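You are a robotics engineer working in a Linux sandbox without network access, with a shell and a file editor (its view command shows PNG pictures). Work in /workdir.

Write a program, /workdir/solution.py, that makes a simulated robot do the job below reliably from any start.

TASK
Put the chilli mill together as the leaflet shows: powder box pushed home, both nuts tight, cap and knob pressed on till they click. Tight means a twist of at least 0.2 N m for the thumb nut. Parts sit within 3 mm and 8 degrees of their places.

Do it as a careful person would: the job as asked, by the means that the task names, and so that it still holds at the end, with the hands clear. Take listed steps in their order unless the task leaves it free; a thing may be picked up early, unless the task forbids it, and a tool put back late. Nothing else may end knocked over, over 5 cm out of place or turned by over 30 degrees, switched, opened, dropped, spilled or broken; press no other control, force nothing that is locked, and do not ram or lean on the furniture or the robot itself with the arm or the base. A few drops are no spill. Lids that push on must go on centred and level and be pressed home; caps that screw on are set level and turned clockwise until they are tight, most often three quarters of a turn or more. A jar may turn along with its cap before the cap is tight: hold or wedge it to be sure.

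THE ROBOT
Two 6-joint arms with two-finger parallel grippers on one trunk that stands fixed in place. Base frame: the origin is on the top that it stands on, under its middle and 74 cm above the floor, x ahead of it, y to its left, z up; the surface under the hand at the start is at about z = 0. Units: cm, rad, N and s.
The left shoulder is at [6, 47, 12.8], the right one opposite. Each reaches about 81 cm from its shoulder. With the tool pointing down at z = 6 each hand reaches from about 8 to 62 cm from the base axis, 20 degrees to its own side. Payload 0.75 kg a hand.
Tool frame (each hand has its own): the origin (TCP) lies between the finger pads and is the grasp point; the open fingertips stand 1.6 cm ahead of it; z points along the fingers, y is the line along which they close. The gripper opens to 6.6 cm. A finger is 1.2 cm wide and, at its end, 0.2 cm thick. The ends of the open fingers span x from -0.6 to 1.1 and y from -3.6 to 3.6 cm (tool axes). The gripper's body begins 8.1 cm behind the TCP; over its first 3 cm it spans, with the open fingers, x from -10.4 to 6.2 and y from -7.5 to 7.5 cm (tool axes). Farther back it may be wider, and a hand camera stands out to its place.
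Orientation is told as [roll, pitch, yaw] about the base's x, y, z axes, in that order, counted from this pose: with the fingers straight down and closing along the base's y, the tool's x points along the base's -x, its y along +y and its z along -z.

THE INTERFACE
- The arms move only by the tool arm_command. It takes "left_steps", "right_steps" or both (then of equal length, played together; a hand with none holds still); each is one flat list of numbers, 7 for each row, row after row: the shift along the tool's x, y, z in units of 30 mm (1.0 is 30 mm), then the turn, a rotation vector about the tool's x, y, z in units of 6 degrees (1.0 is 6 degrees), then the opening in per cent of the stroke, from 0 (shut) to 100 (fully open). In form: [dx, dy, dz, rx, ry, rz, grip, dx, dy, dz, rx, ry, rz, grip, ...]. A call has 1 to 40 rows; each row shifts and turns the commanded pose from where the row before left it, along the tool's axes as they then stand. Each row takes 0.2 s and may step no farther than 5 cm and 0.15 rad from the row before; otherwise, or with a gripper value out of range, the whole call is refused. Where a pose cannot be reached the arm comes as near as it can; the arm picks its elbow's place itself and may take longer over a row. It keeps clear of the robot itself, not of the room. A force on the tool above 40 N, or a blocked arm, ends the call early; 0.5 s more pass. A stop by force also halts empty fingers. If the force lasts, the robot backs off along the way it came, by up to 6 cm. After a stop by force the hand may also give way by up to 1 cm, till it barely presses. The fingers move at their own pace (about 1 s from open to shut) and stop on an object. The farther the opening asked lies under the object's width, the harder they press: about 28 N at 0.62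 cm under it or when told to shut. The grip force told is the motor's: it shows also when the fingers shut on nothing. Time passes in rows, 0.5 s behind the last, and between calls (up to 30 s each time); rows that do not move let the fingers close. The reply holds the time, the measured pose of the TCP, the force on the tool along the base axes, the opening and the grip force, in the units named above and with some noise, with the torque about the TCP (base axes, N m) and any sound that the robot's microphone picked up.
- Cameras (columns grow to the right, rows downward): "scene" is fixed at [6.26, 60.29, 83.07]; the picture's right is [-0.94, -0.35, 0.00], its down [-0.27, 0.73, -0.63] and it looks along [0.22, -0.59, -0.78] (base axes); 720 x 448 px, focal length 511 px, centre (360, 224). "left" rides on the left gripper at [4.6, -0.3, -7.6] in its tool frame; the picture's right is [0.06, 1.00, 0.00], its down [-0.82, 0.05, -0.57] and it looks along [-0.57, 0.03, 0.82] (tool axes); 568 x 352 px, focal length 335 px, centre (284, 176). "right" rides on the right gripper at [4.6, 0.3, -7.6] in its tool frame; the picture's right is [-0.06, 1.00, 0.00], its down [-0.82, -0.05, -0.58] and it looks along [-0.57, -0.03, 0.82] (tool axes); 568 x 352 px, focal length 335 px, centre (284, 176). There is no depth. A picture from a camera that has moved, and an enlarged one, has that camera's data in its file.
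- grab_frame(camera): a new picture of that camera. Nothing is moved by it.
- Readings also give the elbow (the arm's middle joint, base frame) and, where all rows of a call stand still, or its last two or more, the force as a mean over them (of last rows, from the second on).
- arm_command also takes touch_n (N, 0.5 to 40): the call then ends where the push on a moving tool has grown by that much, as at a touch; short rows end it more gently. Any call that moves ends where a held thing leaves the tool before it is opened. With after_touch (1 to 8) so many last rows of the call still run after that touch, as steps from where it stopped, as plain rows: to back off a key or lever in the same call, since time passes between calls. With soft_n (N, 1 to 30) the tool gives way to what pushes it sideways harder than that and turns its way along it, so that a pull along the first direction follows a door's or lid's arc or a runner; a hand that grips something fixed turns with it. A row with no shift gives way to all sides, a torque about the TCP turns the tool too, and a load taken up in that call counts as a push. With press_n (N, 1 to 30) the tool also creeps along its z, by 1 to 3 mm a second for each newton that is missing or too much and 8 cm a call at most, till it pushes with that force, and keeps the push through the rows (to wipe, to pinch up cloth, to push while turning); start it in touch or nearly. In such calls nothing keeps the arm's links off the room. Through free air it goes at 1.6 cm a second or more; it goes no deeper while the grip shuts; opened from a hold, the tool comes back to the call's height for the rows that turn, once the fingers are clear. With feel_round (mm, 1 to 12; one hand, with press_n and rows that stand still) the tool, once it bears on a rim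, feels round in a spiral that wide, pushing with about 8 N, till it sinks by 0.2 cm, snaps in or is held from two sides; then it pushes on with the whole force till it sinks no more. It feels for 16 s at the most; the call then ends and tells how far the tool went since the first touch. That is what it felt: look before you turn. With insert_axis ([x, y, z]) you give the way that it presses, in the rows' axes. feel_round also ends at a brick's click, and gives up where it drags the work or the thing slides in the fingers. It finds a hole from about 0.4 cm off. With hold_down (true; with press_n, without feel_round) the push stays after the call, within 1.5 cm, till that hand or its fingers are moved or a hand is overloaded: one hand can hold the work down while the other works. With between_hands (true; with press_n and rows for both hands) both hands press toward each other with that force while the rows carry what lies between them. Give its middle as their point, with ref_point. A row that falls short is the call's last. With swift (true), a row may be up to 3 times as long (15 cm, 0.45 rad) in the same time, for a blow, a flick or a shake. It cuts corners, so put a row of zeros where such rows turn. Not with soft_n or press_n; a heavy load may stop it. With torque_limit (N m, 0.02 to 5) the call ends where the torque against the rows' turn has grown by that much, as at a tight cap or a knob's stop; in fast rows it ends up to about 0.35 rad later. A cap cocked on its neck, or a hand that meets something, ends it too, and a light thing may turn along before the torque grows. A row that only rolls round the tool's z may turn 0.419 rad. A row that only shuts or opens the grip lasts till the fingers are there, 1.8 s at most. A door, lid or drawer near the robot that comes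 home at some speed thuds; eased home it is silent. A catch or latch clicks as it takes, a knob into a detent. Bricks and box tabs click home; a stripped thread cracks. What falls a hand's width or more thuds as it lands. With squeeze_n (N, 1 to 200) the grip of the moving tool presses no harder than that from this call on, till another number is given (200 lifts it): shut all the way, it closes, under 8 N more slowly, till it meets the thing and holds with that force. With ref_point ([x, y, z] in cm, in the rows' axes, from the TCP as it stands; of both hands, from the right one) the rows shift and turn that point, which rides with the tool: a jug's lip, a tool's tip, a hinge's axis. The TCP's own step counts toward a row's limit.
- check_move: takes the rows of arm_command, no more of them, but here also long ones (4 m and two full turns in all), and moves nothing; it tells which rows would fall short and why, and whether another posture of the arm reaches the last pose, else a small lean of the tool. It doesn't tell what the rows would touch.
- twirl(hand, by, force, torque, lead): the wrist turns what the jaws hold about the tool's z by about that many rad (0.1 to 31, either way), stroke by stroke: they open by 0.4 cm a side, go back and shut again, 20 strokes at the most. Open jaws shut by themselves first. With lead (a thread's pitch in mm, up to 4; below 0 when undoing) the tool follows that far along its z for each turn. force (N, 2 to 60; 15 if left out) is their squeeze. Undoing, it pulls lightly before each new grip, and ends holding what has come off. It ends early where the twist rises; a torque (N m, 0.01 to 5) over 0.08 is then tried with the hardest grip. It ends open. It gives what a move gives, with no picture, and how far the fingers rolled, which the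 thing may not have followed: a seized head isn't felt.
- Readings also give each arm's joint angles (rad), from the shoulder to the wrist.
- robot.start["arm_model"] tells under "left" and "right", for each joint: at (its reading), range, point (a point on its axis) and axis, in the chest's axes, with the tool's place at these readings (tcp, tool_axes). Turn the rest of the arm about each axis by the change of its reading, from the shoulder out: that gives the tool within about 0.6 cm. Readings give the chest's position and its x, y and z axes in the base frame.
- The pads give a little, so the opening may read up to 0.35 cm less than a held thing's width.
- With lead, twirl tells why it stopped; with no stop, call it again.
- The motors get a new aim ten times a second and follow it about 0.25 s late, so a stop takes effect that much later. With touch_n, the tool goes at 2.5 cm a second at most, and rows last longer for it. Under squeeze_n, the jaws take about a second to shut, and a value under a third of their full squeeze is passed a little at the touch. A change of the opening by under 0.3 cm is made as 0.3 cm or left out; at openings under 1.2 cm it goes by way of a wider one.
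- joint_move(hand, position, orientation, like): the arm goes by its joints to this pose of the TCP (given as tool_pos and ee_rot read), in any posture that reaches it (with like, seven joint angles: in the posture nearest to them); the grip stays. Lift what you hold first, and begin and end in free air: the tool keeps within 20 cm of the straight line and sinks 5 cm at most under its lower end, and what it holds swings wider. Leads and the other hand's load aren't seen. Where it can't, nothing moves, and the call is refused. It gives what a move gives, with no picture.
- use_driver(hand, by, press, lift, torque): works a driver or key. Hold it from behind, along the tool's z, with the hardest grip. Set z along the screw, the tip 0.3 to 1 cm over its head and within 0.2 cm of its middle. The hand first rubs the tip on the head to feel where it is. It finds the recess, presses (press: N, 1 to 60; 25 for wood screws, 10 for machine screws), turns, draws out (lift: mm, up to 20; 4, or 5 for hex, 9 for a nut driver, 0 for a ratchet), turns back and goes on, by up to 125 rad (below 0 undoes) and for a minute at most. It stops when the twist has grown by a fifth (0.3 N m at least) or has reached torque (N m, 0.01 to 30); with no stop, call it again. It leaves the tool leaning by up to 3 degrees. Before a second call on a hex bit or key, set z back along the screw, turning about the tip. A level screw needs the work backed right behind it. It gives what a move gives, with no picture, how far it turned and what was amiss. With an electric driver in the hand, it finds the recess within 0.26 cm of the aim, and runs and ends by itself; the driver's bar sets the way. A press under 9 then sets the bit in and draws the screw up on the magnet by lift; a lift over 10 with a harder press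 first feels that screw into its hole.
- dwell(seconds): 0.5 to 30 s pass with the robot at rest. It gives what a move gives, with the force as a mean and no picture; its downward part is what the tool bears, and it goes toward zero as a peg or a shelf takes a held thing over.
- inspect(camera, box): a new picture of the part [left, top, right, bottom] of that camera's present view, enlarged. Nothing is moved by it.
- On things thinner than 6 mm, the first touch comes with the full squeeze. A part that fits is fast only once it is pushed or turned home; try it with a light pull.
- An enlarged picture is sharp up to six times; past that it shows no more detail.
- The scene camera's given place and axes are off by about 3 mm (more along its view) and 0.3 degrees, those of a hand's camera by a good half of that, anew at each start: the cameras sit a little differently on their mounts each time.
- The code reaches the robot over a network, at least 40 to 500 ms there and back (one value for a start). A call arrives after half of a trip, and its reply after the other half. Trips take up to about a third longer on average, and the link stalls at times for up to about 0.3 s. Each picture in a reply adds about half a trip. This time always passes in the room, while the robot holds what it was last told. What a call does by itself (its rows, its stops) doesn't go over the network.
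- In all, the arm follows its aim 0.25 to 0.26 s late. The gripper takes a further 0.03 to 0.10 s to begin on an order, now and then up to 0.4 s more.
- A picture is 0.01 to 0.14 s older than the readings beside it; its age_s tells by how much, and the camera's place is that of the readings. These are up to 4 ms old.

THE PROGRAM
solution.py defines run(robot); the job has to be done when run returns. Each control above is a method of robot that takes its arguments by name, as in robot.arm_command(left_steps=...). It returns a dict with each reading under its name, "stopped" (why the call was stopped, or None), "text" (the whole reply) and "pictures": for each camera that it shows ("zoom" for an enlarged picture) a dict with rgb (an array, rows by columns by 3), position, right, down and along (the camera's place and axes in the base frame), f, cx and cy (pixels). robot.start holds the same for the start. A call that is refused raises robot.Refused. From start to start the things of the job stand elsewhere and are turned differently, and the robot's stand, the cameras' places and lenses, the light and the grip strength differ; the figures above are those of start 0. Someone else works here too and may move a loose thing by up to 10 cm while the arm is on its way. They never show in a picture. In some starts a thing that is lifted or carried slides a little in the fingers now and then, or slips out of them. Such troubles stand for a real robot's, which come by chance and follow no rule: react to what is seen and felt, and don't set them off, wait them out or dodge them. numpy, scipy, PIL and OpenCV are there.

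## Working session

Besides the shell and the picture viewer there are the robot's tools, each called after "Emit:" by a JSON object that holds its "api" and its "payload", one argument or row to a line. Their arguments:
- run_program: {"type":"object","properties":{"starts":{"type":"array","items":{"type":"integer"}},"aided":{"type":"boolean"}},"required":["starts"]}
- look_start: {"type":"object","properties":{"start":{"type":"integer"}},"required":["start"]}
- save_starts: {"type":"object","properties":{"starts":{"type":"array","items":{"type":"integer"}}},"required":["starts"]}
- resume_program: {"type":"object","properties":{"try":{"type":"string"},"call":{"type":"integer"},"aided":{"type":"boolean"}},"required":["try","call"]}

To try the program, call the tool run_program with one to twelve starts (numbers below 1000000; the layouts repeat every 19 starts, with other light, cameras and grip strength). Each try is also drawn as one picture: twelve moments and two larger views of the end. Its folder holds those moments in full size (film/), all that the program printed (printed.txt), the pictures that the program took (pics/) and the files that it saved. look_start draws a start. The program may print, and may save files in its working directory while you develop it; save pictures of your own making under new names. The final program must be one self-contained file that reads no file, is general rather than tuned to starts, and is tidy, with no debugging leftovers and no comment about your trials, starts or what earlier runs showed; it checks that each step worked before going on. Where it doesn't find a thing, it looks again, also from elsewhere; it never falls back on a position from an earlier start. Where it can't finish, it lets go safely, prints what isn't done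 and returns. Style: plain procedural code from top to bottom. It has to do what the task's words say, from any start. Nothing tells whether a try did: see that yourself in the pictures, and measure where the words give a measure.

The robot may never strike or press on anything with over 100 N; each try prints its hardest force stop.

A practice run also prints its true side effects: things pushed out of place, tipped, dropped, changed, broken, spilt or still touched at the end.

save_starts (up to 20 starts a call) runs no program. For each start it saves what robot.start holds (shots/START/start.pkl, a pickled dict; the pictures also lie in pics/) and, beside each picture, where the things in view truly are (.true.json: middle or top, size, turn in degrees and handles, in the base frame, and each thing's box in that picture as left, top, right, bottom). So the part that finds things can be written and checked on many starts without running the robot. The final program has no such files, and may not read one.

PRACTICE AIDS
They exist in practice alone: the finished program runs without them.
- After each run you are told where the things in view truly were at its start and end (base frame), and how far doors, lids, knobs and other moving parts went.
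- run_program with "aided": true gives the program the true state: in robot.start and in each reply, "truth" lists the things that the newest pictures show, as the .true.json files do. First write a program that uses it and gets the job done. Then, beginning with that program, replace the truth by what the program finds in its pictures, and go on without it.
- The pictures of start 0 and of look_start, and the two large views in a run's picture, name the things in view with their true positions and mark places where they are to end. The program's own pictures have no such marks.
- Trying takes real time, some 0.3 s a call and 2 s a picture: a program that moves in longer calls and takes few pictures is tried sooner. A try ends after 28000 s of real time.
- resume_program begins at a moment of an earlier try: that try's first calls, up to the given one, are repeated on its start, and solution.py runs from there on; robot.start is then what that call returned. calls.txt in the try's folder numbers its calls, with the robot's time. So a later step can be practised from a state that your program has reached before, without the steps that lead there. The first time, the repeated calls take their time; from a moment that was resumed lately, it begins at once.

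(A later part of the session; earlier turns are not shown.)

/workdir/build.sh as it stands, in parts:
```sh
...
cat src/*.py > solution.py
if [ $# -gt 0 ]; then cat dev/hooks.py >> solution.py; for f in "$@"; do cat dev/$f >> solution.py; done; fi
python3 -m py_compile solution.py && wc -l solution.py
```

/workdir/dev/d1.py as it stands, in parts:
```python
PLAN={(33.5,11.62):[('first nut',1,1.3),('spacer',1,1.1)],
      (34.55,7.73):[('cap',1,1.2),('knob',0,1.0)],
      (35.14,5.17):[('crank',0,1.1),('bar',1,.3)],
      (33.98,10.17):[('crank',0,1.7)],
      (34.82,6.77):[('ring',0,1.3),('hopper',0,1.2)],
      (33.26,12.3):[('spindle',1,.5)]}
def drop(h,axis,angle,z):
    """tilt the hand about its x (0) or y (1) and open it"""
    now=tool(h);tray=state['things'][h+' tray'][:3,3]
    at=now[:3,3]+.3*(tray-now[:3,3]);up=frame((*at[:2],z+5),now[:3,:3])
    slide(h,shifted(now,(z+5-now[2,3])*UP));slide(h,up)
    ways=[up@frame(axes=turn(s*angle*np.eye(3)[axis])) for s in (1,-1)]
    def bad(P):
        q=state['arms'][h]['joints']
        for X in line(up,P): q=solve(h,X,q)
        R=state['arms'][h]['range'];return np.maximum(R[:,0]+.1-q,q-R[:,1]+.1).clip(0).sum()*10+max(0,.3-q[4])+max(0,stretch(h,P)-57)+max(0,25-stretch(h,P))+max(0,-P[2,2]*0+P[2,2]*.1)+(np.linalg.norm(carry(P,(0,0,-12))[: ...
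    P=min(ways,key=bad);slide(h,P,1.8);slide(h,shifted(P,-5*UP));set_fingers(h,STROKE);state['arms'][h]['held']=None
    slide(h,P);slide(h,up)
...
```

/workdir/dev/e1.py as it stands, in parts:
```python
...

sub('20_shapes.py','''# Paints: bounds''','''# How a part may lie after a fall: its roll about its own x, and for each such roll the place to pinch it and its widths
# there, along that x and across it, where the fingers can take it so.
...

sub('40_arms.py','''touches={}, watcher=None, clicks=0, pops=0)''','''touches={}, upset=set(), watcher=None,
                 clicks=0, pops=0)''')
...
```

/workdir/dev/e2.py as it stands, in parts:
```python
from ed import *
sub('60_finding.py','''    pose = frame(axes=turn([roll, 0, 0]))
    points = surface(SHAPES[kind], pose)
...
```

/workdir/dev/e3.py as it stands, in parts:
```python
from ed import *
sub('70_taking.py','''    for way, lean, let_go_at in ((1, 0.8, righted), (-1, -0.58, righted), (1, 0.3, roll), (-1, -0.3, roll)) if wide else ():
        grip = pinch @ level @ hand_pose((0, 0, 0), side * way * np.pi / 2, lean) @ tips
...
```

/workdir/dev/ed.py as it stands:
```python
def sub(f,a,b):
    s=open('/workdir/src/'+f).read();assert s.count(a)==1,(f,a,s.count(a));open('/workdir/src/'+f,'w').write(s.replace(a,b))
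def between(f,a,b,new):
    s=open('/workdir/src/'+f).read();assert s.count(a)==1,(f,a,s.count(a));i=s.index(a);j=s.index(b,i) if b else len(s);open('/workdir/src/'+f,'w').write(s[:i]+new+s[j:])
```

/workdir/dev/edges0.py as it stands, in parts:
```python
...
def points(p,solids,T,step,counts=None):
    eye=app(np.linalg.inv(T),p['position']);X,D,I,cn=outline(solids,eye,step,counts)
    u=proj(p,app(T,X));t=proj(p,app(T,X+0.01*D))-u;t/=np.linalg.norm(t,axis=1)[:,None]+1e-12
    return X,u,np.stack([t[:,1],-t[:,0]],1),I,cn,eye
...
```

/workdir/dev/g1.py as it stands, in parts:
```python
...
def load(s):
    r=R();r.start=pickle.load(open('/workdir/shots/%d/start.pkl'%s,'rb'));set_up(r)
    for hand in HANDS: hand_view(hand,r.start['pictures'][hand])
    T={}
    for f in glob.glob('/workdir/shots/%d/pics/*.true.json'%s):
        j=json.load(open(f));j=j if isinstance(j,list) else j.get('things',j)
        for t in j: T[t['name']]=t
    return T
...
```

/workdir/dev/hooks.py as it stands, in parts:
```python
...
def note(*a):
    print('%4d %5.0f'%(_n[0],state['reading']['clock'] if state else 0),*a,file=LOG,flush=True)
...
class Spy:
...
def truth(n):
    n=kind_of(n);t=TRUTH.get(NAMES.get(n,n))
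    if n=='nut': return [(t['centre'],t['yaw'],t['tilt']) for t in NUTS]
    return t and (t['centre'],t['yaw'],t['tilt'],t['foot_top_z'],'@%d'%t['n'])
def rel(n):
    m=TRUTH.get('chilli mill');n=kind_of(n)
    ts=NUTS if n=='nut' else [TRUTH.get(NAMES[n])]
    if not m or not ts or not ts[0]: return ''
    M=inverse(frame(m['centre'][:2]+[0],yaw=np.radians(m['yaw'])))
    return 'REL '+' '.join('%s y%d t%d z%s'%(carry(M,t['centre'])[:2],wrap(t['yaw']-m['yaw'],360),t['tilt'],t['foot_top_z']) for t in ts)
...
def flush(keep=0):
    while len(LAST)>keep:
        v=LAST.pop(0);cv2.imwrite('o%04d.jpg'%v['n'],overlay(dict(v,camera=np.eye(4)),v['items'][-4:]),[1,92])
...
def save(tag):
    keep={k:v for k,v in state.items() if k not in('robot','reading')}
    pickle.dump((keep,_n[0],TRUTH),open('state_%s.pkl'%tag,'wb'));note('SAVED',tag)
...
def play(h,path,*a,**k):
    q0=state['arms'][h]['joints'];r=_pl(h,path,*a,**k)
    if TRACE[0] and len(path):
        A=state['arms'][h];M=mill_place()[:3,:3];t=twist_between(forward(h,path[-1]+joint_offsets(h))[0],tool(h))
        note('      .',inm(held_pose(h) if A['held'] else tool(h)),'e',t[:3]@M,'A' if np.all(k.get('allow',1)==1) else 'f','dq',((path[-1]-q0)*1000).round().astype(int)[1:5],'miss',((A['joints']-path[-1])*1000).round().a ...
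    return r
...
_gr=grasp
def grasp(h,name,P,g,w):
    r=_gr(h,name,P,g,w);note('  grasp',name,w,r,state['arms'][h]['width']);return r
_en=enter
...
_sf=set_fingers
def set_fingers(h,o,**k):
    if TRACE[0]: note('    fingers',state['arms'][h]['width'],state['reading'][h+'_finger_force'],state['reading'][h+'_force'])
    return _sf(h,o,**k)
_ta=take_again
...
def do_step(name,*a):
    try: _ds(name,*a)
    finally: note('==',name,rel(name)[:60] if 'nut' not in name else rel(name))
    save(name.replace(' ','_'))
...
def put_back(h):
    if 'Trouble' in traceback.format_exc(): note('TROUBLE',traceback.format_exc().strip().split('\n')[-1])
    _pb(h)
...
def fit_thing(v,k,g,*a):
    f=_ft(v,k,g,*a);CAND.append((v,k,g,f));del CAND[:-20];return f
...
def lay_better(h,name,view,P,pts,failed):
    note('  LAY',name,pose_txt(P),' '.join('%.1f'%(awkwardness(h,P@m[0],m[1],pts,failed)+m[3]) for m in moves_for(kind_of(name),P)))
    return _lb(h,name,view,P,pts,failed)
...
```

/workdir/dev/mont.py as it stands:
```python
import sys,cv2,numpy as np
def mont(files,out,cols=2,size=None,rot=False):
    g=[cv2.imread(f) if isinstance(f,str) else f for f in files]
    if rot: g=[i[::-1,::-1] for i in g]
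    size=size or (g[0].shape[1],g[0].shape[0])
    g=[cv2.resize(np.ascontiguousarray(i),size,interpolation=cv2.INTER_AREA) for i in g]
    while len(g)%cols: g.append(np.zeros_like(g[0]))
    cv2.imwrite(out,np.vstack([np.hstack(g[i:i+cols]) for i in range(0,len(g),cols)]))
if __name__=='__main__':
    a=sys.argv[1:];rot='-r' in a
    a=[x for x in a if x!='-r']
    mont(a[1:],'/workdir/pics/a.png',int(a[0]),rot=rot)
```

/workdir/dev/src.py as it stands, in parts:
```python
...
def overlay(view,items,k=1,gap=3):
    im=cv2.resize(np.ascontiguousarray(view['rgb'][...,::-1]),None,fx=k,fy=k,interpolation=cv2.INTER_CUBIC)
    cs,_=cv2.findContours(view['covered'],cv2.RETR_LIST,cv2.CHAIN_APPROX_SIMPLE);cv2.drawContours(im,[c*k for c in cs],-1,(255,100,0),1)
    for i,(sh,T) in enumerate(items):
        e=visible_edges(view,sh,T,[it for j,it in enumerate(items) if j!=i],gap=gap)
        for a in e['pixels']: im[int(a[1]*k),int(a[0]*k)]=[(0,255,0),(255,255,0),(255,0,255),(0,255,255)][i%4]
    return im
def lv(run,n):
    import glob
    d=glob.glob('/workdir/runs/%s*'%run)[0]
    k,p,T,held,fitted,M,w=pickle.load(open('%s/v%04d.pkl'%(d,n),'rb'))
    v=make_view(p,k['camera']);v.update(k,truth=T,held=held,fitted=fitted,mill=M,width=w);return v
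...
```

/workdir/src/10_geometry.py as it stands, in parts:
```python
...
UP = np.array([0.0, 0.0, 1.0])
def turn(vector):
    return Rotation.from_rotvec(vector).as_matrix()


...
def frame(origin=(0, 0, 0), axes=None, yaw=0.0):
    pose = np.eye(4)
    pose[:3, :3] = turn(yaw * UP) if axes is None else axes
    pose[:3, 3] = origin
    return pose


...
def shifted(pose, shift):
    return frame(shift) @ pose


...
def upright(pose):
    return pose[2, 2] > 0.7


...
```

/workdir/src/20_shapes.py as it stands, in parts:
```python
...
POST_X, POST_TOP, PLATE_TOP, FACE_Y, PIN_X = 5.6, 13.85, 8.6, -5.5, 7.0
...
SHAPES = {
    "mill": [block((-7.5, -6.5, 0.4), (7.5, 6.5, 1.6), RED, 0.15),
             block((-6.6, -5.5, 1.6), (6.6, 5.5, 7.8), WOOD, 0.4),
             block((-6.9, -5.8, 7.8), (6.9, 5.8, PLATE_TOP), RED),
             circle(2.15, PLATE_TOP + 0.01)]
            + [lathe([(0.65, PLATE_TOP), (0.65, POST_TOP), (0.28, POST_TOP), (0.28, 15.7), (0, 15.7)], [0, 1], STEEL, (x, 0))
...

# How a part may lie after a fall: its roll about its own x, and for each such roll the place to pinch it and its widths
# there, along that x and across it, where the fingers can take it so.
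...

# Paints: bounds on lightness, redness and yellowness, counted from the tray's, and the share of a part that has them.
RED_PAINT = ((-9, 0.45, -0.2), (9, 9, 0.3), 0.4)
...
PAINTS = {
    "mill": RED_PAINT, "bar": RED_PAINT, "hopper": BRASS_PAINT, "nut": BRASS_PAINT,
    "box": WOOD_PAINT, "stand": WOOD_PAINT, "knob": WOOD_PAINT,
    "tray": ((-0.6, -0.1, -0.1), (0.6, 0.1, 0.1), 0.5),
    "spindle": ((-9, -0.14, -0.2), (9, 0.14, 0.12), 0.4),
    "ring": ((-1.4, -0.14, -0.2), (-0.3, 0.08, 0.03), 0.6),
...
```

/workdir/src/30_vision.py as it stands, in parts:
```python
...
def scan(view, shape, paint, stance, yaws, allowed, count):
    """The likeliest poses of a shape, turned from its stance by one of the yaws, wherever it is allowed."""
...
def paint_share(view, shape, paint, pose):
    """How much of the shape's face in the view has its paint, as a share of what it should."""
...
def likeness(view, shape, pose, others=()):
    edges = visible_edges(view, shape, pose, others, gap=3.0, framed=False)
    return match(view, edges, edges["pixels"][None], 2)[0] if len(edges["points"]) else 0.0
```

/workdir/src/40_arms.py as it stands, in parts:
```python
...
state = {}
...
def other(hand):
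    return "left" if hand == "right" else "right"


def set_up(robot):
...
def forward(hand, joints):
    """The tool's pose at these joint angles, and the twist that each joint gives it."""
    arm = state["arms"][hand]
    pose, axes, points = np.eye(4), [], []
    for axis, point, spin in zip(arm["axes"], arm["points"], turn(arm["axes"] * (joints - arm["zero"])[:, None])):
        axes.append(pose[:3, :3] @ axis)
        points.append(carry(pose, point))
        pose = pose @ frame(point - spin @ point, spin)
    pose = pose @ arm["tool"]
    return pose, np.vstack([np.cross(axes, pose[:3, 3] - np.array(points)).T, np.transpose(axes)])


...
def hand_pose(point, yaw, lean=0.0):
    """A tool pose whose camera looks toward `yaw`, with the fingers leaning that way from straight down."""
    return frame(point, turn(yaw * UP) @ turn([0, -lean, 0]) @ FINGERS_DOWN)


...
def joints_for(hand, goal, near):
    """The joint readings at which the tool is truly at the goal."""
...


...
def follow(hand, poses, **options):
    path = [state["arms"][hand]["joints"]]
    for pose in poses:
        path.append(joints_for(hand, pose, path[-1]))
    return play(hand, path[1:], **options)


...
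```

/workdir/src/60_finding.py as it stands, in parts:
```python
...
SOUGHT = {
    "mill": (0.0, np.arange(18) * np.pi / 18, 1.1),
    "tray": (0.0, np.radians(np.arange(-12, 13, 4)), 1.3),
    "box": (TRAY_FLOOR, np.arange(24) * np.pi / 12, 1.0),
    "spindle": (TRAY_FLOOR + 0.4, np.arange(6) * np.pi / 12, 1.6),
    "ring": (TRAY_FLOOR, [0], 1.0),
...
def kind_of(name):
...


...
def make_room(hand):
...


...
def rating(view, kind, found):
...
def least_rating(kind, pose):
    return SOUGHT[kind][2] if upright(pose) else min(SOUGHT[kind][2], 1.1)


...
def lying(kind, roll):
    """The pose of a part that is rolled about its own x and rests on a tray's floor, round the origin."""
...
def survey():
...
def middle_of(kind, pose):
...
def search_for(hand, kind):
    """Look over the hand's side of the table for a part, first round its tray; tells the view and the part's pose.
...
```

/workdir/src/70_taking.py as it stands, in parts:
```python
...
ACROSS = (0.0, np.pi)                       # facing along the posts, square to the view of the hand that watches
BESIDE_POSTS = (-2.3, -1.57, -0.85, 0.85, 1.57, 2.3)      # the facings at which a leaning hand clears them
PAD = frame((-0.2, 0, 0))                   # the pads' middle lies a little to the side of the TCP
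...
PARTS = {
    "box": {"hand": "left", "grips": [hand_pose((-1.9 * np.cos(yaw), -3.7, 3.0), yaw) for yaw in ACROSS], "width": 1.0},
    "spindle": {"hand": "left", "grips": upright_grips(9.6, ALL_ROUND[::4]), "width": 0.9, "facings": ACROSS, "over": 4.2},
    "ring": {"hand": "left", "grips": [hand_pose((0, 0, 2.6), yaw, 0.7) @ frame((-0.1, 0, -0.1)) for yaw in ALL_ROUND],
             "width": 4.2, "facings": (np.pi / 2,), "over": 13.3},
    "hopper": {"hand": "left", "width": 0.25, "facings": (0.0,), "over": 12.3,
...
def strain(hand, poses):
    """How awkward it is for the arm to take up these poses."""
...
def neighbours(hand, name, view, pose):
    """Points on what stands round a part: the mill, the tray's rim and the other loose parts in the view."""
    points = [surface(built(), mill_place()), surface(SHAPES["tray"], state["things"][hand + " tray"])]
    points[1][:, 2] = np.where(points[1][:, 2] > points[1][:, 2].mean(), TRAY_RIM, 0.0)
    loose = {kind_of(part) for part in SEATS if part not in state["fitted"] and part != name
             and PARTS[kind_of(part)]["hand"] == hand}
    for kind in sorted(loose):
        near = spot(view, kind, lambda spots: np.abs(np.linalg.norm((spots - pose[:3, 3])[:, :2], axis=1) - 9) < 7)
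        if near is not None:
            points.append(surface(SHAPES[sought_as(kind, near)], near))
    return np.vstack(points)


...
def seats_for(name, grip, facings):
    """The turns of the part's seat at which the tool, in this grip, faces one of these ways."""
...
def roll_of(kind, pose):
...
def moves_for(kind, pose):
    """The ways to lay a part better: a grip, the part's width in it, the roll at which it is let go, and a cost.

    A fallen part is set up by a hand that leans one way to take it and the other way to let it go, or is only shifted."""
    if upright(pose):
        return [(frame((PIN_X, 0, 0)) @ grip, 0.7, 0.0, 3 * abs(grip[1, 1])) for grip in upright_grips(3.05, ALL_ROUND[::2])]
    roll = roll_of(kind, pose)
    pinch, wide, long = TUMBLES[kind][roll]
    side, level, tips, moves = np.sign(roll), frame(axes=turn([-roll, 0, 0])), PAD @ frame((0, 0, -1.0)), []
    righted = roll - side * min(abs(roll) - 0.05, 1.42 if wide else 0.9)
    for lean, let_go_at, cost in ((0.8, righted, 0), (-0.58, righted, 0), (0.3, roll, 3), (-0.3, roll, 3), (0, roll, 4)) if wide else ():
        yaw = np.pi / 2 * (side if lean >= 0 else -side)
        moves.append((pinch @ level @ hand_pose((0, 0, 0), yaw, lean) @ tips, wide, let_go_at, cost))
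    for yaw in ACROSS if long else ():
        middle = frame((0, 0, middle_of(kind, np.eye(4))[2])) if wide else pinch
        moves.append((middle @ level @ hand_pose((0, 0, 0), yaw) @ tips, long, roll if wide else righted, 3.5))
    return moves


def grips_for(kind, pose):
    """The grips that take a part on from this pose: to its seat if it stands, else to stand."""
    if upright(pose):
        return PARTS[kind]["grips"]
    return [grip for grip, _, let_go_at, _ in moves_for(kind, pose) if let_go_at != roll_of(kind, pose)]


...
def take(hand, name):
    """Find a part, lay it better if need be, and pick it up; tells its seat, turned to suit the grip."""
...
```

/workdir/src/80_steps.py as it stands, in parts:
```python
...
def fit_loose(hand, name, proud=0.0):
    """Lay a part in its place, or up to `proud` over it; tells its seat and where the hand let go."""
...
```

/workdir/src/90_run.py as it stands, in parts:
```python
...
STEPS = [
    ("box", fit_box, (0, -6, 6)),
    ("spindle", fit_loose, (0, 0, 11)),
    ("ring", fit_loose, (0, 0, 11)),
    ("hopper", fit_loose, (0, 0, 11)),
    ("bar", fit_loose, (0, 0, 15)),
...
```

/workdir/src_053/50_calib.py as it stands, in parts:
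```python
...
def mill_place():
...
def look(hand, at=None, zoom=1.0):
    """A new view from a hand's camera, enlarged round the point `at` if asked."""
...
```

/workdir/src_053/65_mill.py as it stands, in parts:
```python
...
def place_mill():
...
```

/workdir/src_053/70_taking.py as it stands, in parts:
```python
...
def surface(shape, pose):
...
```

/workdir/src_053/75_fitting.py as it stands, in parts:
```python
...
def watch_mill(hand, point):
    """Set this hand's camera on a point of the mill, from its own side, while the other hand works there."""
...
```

View /workdir/pics/a.png

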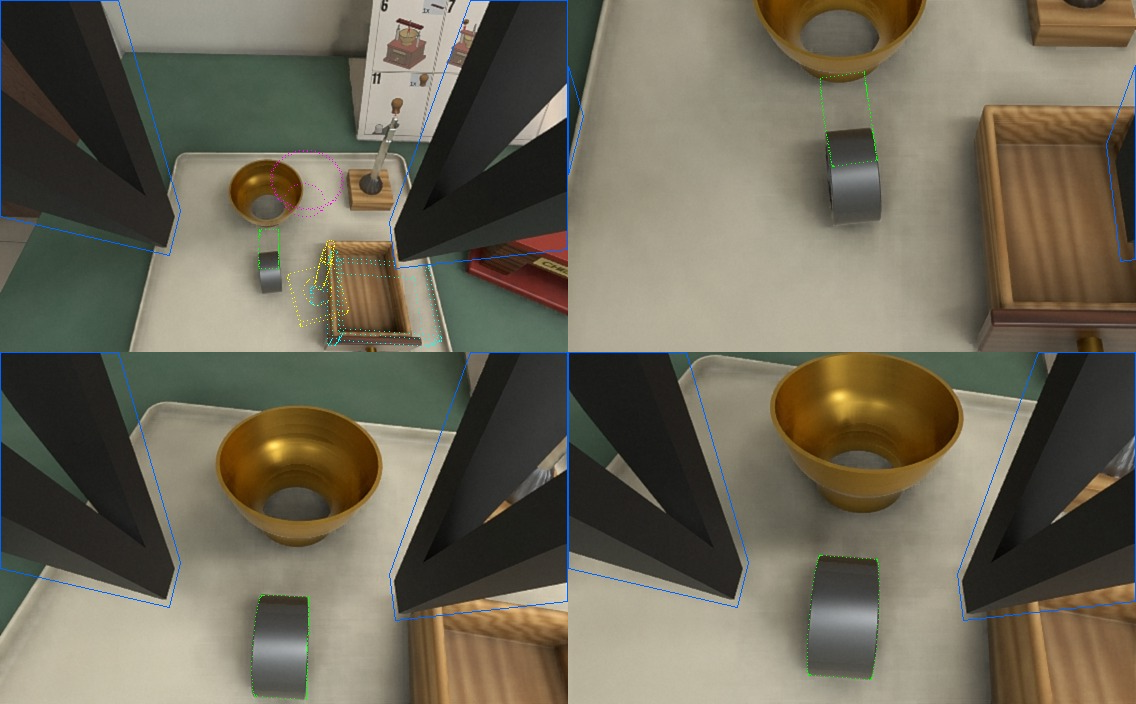

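```bash
cd /workdir/dev; grep -n "^\(18[0-9]\|19[0-3]\|16[0-9]\|15[6-9]\) " ../runs/054_start4/calls.txt | cut -d: -f2 | tr '\n' ';'; python3 - <<'EOF'
from src import *
ims=[]
for n in (73,75,78,80):
    v=lv('054_start5',n);ims.append(np.ascontiguousarray(v['rgb'][...,::-1]))
for n in (156,179):
    ims.append(cv2.imread('/workdir/runs/054_start4/o%04d.jpg'%n))
mont(ims,'/workdir/pics/a.png',2,rot=True)
EOF
```

```text
156 244.0 s grab_frame;157 245.4 s arm_command;158 246.3 s arm_command;159 247.2 s arm_command;160 248.2 s arm_command;161 249.1 s arm_command;162 250.2 s arm_command;163 251.1 s arm_command;164 252.1 s arm_command;165 253.0 s arm_command;166 258.8 s arm_command;167 260.5 s arm_command;168 261.8 s arm_command;169 263.5 s arm_command;180 283.2 s arm_command;181 284.2 s arm_command;182 285.2 s arm_command;183 286.1 s arm_command;184 287.1 s arm_command;185 288.0 s arm_command;186 289.0 s arm_command;187 289.9 s arm_command;188 290.8 s arm_command;189 296.6 s arm_command;190 298.3 s arm_command;191 299.5 s arm_command;192 301.2 s arm_command;193 302.1 s arm_command;
```

View /workdir/pics/a.png

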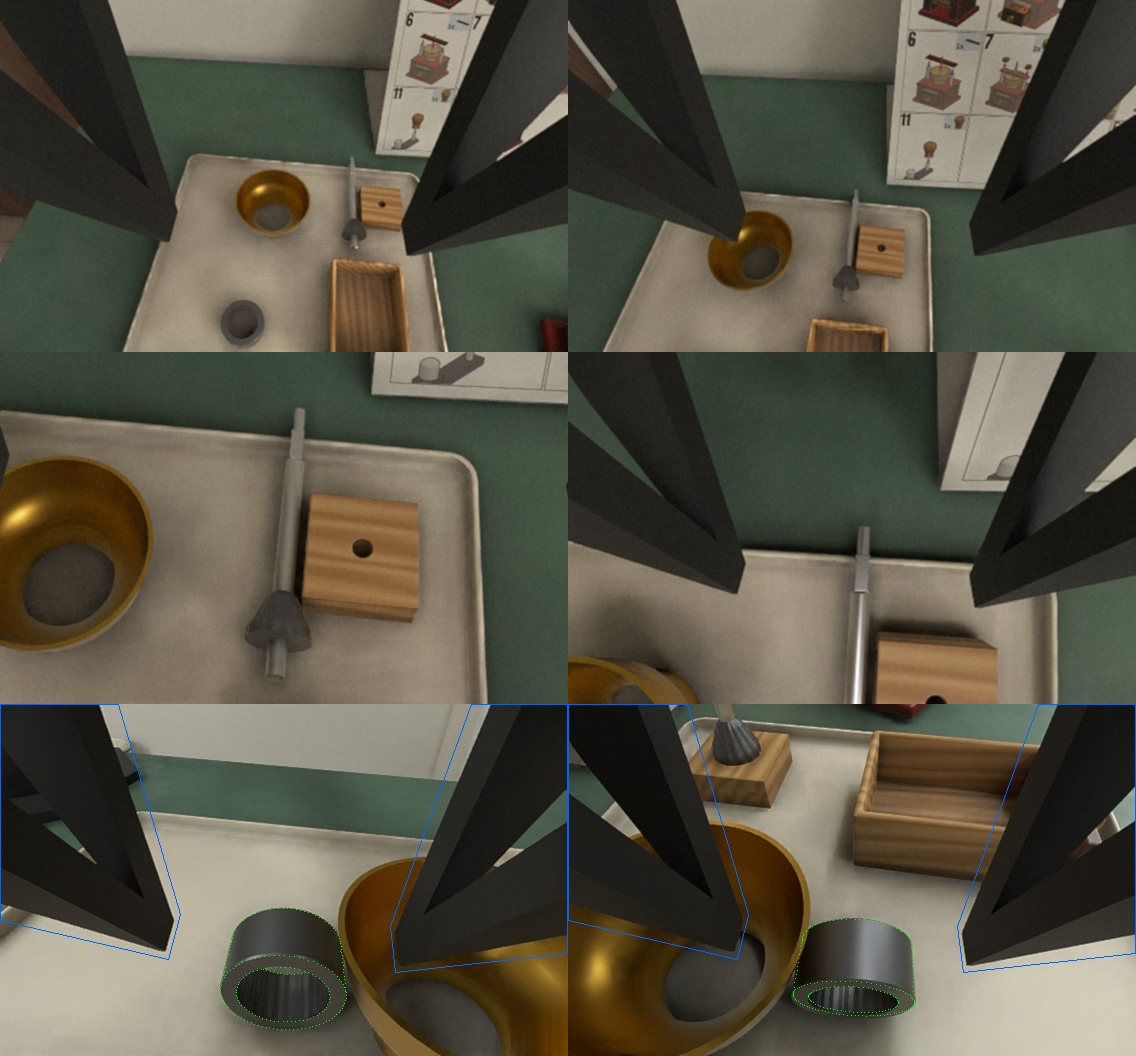

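```bash
cd /workdir/dev; cat > k3.py <<'EOF'
from src import *
import time
keep,n,T=pickle.load(open('/workdir/runs/054_start5/state_dropped_spindle.pkl','rb'));state.update(keep)
ims=[];k='spindle'
for n in (73,75,78,82,86,88,98):
    v=lv('054_start5',n);t=time.time()
    gs=scan(v,SHAPES[k],PAINTS[k],lying(k,1.67),np.arange(32)*np.pi/16,clear_of_mill,4);out=[]
    for g in gs:
        f=fit_thing(v,k,g,.55,.3);P=f['pose'];out.append((rating(v,k,f),likeness(v,SHAPES[k],P),f['share'],paint_share(v,SHAPES[k],PAINTS[k],P),P,f['count']))
    out.sort(key=lambda o:-o[0]);print(n,'%.1fs'%(time.time()-t),' | '.join('%.2f l%.2f s%.2f p%.2f n%d %s'%(*o[:4],o[5],middle_of(k,o[4])[:2]) for o in out[:3]))
    ims.append(overlay(v,[(SHAPES[k],o[4]) for o in out[:1]]))
v=lv('054_start5',80);f=fit_thing(v,k,P78 if 0 else frame((33.3,23.3,2.0),yaw=np.radians(88))@frame(axes=turn([1.57,0,0])),.6,.3);print(f['share'],likeness(v,SHAPES[k],f['pose']));ims.append(overlay(v,[(SHAPES[k],f['pose'])]))
mont([ims[i] for i in (0,2,3,5,6,7)],'/workdir/pics/a.png',2,rot=True)
EOF
python3 k3.py
```

```text
73 1.6s 1.07 l0.49 s0.58 p1.00 n37 [40.2 23.2] | 0.49 l0.26 s0.23 p1.00 n9 [24.13 29.84] | 0.27 l0.38 s0.33 p0.38 n21 [38.87 32.16]
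75 1.6s 1.11 l0.58 s0.53 p1.00 n35 [40.12 23.22] | 0.69 l0.33 s0.36 p1.00 n24 [41.82 14.39] | 0.29 l0.29 s0.33 p0.46 n22 [45.88 28.37]
78 3.4s 1.30 l0.60 s0.70 p1.00 n84 [40.05 23.2 ] | 0.60 l0.30 s0.30 p1.00 n27 [48.62 12.51] | 0.51 l0.25 s0.27 p1.00 n32 [41.96 14.39]
82 1.3s 0.89 l0.33 s0.56 p1.00 n40 [40.14 23.32] | 0.79 l0.29 s0.49 p1.00 n28 [38.39 14.98] | 0.73 l0.36 s0.37 p1.00 n27 [43.19 14.2 ]
86 1.1s 0.91 l0.35 s0.56 p1.00 n13 [40.25 23.15] | 0.56 l0.25 s0.31 p1.00 n17 [34.75 15.38] | 0.52 l0.25 s0.28 p1.00 n17 [39.27 26.19]
88 1.8s 0.84 l0.40 s0.44 p1.00 n29 [40.67 14.42] | 0.61 l0.27 s0.37 p0.95 n22 [35.76 14.02] | 0.54 l0.24 s0.30 p1.00 n18 [29.82 14.53]
98 2.0s 1.05 l0.52 s0.53 p1.00 n30 [40.22 23.24] | 0.74 l0.36 s0.38 p1.00 n24 [40.41 14.04] | 0.70 l0.39 s0.31 p1.00 n18 [40.28 23.33]
0.6207304868367366 0.2567688435515716
```

View /workdir/pics/a.png

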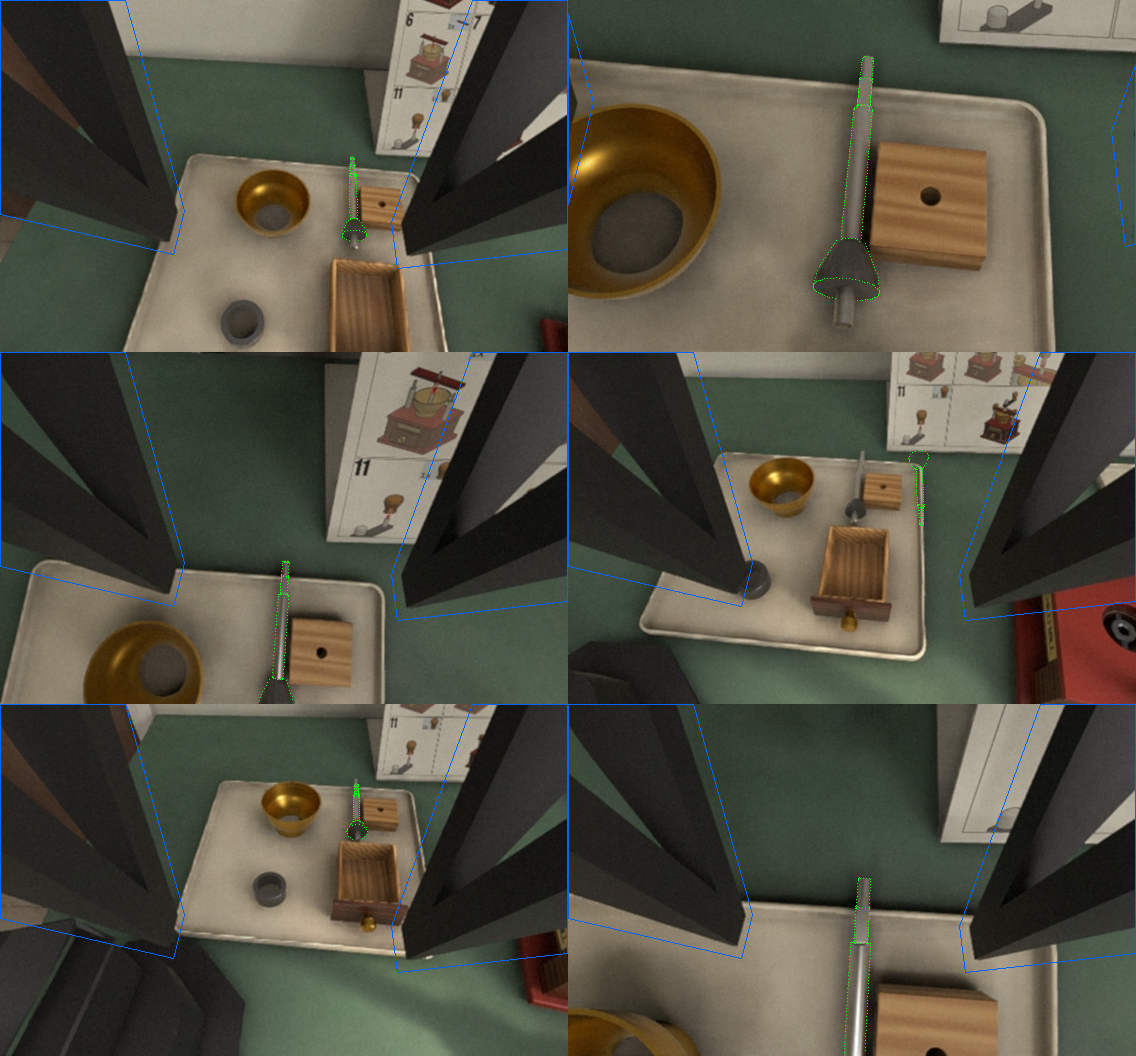

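```bash
cd /workdir/dev; cat > e4.py <<'EOF'
from ed import *
between('20_shapes.py','# How a part may lie after a fall','# Paints: bounds','''# How a part may lie after a fall: its roll about its own x, and for each such roll the places to pinch it and its widths
# there, along that x and across it, where the fingers can take it so.
TUMBLES = {
    "spindle": {1.67: ([frame((0, 0, z)) for z in (7.5, 5.2, 9.7)], 0.9, None)},
    "ring": {np.pi / 2: ([frame((0, 0, 1.05))], 4.2, 2.1)},
    "hopper": {1.22: ([frame((4.0 * side, 0, 4.1), turn([0, 0.27 * side, 0])) for side in (-1, 1)], 0.25, None)},
    "nut": {np.pi / 2: ([frame((0, 0, 0.9))], 2.6, 1.4), np.pi: ([frame((0, 0, 0.6))], 2.6, None)},
    "spacer": {np.pi / 2: ([frame((0, 0, 1.0))], 1.9, 1.95)},
    "crank": {np.pi / 2: ([frame((PIN_X, 0, 1.8))], 0.7, None), -np.pi / 2: ([frame((PIN_X, 0, 1.8))], 0.7, None),
              np.pi: ([frame((0, 0, 0.6))], None, 2.0)},
    "cap": {np.pi / 2: ([frame((0, 0, 0.9))], 1.8, 2.0)},
    "knob": {1.41: ([frame((0, 0, 2.4))], 2.65, 3.5)},
}

''')
between('70_taking.py','    pinch, wide, long = TUMBLES','def grips_for','''    pinches, wide, long = TUMBLES[kind][roll]
    side, level, tips, moves = np.sign(roll), frame(axes=turn([-roll, 0, 0])), PAD @ frame((0, 0, -1.0)), []
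    righted = roll - side * min(abs(roll) - 0.05, 1.42 if wide else 0.9)
    if wide:
        for lean, let_go_at, cost in ((0.8, righted, 0), (-0.58, righted, 0), (0.3, roll, 3), (-0.3, roll, 3), (0, roll, 4)):
            leaning = level @ hand_pose((0, 0, 0), np.pi / 2 * (side if lean >= 0 else -side), lean) @ tips
            moves += [(pinch @ leaning, wide, let_go_at, cost) for pinch in pinches]
    if long:
        pinch = frame((0, SHAPES[kind][0]["profile"][-1, 0], long / 2)) if wide else pinches[0]      # over the bore
        moves += [(pinch @ level @ hand_pose((0, 0, 0), yaw) @ tips, long, roll if wide else righted, 3.5) for yaw in ACROSS]
    return moves


''')
sub('60_finding.py','min(SOUGHT[kind][2], 1.1)','min(SOUGHT[kind][2], 0.85)')
sub('40_arms.py','''    path = [state["arms"][hand]["joints"]]
    for pose in poses:
        path.append(joints_for(hand, pose, path[-1]))
    return play(hand, path[1:], **options)''','''    arm = state["arms"][hand]
    path = [arm["joints"]]
    for pose in poses:
        path.append(joints_for(hand, pose, path[-1]))
    return play(hand, np.clip(path[1:], arm["range"][:, 0] + 0.03, arm["range"][:, 1] - 0.03), **options)''')
sub('70_taking.py','''    loose = {kind_of(part)''','''    if name == "spindle" and upright(pose):
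        state["things"]["stand"] = pose
    elif "stand" in state["things"]:
        points.append(surface(SHAPES["stand"][:1], state["things"]["stand"]))
    loose = {kind_of(part)''')
sub('70_taking.py',"the mill, the tray's rim and the other loose parts","the mill, the tray's rim, the empty stand and the other loose parts")
EOF
python3 e4.py
python3 - <<'EOF'
s=open('hooks.py').read()
s=s.replace("""def grasp(h,name,P,g,w):
    r=_gr(h,name,P,g,w);note('  grasp',name,w,r,state['arms'][h]['width']);return r""","""SHUT=[0,0]
def grasp(h,name,P,g,w):
    SHUT[:]=0,0;r=_gr(h,name,P,g,w);note('  grasp',name,w,r,'shut %.2f short %.2f'%tuple(SHUT));return r
_cr=creep
def creep(*a,**k):
    SHUT[1]=_cr(*a,**k);return SHUT[1]""")
s=s.replace("""    return _sf(h,o,**k)""","""    w=_sf(h,o,**k)
    if o==0: SHUT[0]=w
    return w""")
open('hooks.py','w').write(s)
s=open('d1.py').read()
i=s.index('def drop')
s='''PLAN={(33.5,11.62):[('first nut',1,1.3,1),('spacer',1,1.1,0)],
      (34.55,7.73):[('cap',1,1.2,0),('spacer',0,1.0,0),('bar',0,.4,0),('knob',1,1.0,0)],
      (35.14,5.17):[('crank',0,1.1,1),('bar',1,.3,0)],
      (33.98,10.17):[('crank',0,1.6,0),('cap',0,1.1,0),('crank',1,.7,0)],
      (34.82,6.77):[('ring',0,1.3,0),('spindle',0,.3,0)],
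      (33.26,12.3):[('spindle',1,.5,0)]}
'''+s[i:s.index('def run')]+'''EXCL=[];_sp2=spot
def spot(v,k,allowed=clear_of_mill,*a,**kw):
    if kw.get('fallen') and k=='nut': return _sp2(v,k,lambda s:allowed(s)&(np.linalg.norm(s[:,:2]-EXCL[0],axis=1)>2.5),*a,**kw)
    return _sp2(v,k,allowed,*a,**kw)
def flip(h,name):
    global moves_for
    kind=kind_of(name);view,P=search_for(h,kind);pts=neighbours(h,name,view,P)
    r=roll_of(kind,P)
    if abs(abs(r)-np.pi/2)>.1: return note('NO FLIP',r)
    keep=moves_for;pin,w,_=TUMBLES[kind][r];side=np.sign(r)
    def rev(k,pose):
        if abs(abs(roll_of(k,pose))-np.pi/2)>.1: return keep(k,pose)
        return [(pin[0]@frame(axes=turn([-r,0,0]))@hand_pose((0,0,0),-np.pi/2*(side if l>0 else -side),l)@PAD@frame((0,0,-1.)),w,r+side*1.42,0) for l in(.8,-.58)]
    moves_for=rev
    try: note('FLIPPED',lay_better(h,name,view,P,pts,[]))
    finally: moves_for=keep
def run(robot):
    robot=Spy(robot);set_up(robot)
    plan=PLAN[min(PLAN,key=lambda k:np.hypot(*(np.array(k)-robot.start['left_tool_pos'][:2])))]
    survey();place_mill()
    for name,axis,angle,over in plan:
        h=PARTS[kind_of(name)]['hand']
        try:
            if name=='spindle': watch_mill('right',(0,0,11))
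            else: make_room(other(h))
            take(h,name)
            if 'nut' in name: look(h);EXCL[:]=[min(NUTS,key=lambda t:t['centre'][2])['centre'][:2]]
            drop(h,axis,angle,12 if name=='spindle' else 11 if angle>1.4 or name=='hopper' else 9)
            state['upset'].add(kind_of(name));save('dropped_'+kind_of(name))
            if over: flip(h,name)
            if name=='spindle':
                fit_loose(h,name);note('== FITTED',rel(name));save('spindle')
                if len(plan)==1:
                    for st_ in STEPS:
                        if st_[0] in('bar','spacer','crank'): do_step(*st_)
            else: take(h,name);look(h);note('== TAKEN',name,truth(name));put_back(h)
        except Exception: note(traceback.format_exc())
    flush()
'''
open('d1.py','w').write(s)
EOF
cat > k4.py <<'EOF'
from src import *
keep,n,T=pickle.load(open('/workdir/runs/052_start11/state_box.pkl','rb'));state.update(keep)
L=lying('spindle',1.67)
for g in grips_for('spindle',L):
    print(g[:3,3],[ '%.1f'%strain('left',[mill_place()@s@g,shifted(mill_place()@s@g,4.2*UP)]) for s in seats_for('spindle',g,BESIDE_POSTS)])
for k in TUMBLES:
    for r in TUMBLES[k]:
        L=lying(k,r);print(k,r,[(L@m[0])[:3,3] for m in moves_for(k,L)[-1:]])
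EOF
python3 k4.py; cd ..; ./build.sh d1.py
```

```text
[-0.    0.89  7.99] ['0.9', '1.3', '1.3', 'inf', 'inf', 'inf']
[-0.    0.89  5.69] ['0.9', '1.3', '1.3', 'inf', 'inf', 'inf']
[-0.    0.89 10.19] ['0.9', '1.3', '1.2', 'inf', 'inf', 'inf']
[0.   0.79 8.14] ['inf', 'inf', 'inf', '1.6', 'inf', 'inf']
[0.   0.79 5.84] ['inf', 'inf', 'inf', '1.7', 'inf', 'inf']
[ 0.    0.79 10.34] ['inf', 'inf', 'inf', '1.5', 'inf', 'inf']
spindle 1.67 [array([ 0.  , -2.69,  2.05])]
ring 1.5707963267948966 [array([-0.2,  0. ,  5.1])]
hopper 1.22 [array([ 4.04, -1.09,  5.26])]
nut 1.5707963267948966 [array([-0.2 ,  0.1 ,  3.02])]
nut 3.141592653589793 [array([-0. ,  0.2,  2.2])]
spacer 1.5707963267948966 [array([-0.2 ,  0.  ,  2.85])]
crank 1.5707963267948966 [array([ 3.55, -0.27,  2.4 ])]
crank -1.5707963267948966 [array([3.55, 0.27, 2.4 ])]
crank 3.141592653589793 [array([-3.72,  0.  ,  2.47])]
cap 1.5707963267948966 [array([-0.2 , -0.01,  2.3 ])]
knob 1.41 [array([-0.2 , -0.04,  2.62])]
2347 solution.py
```

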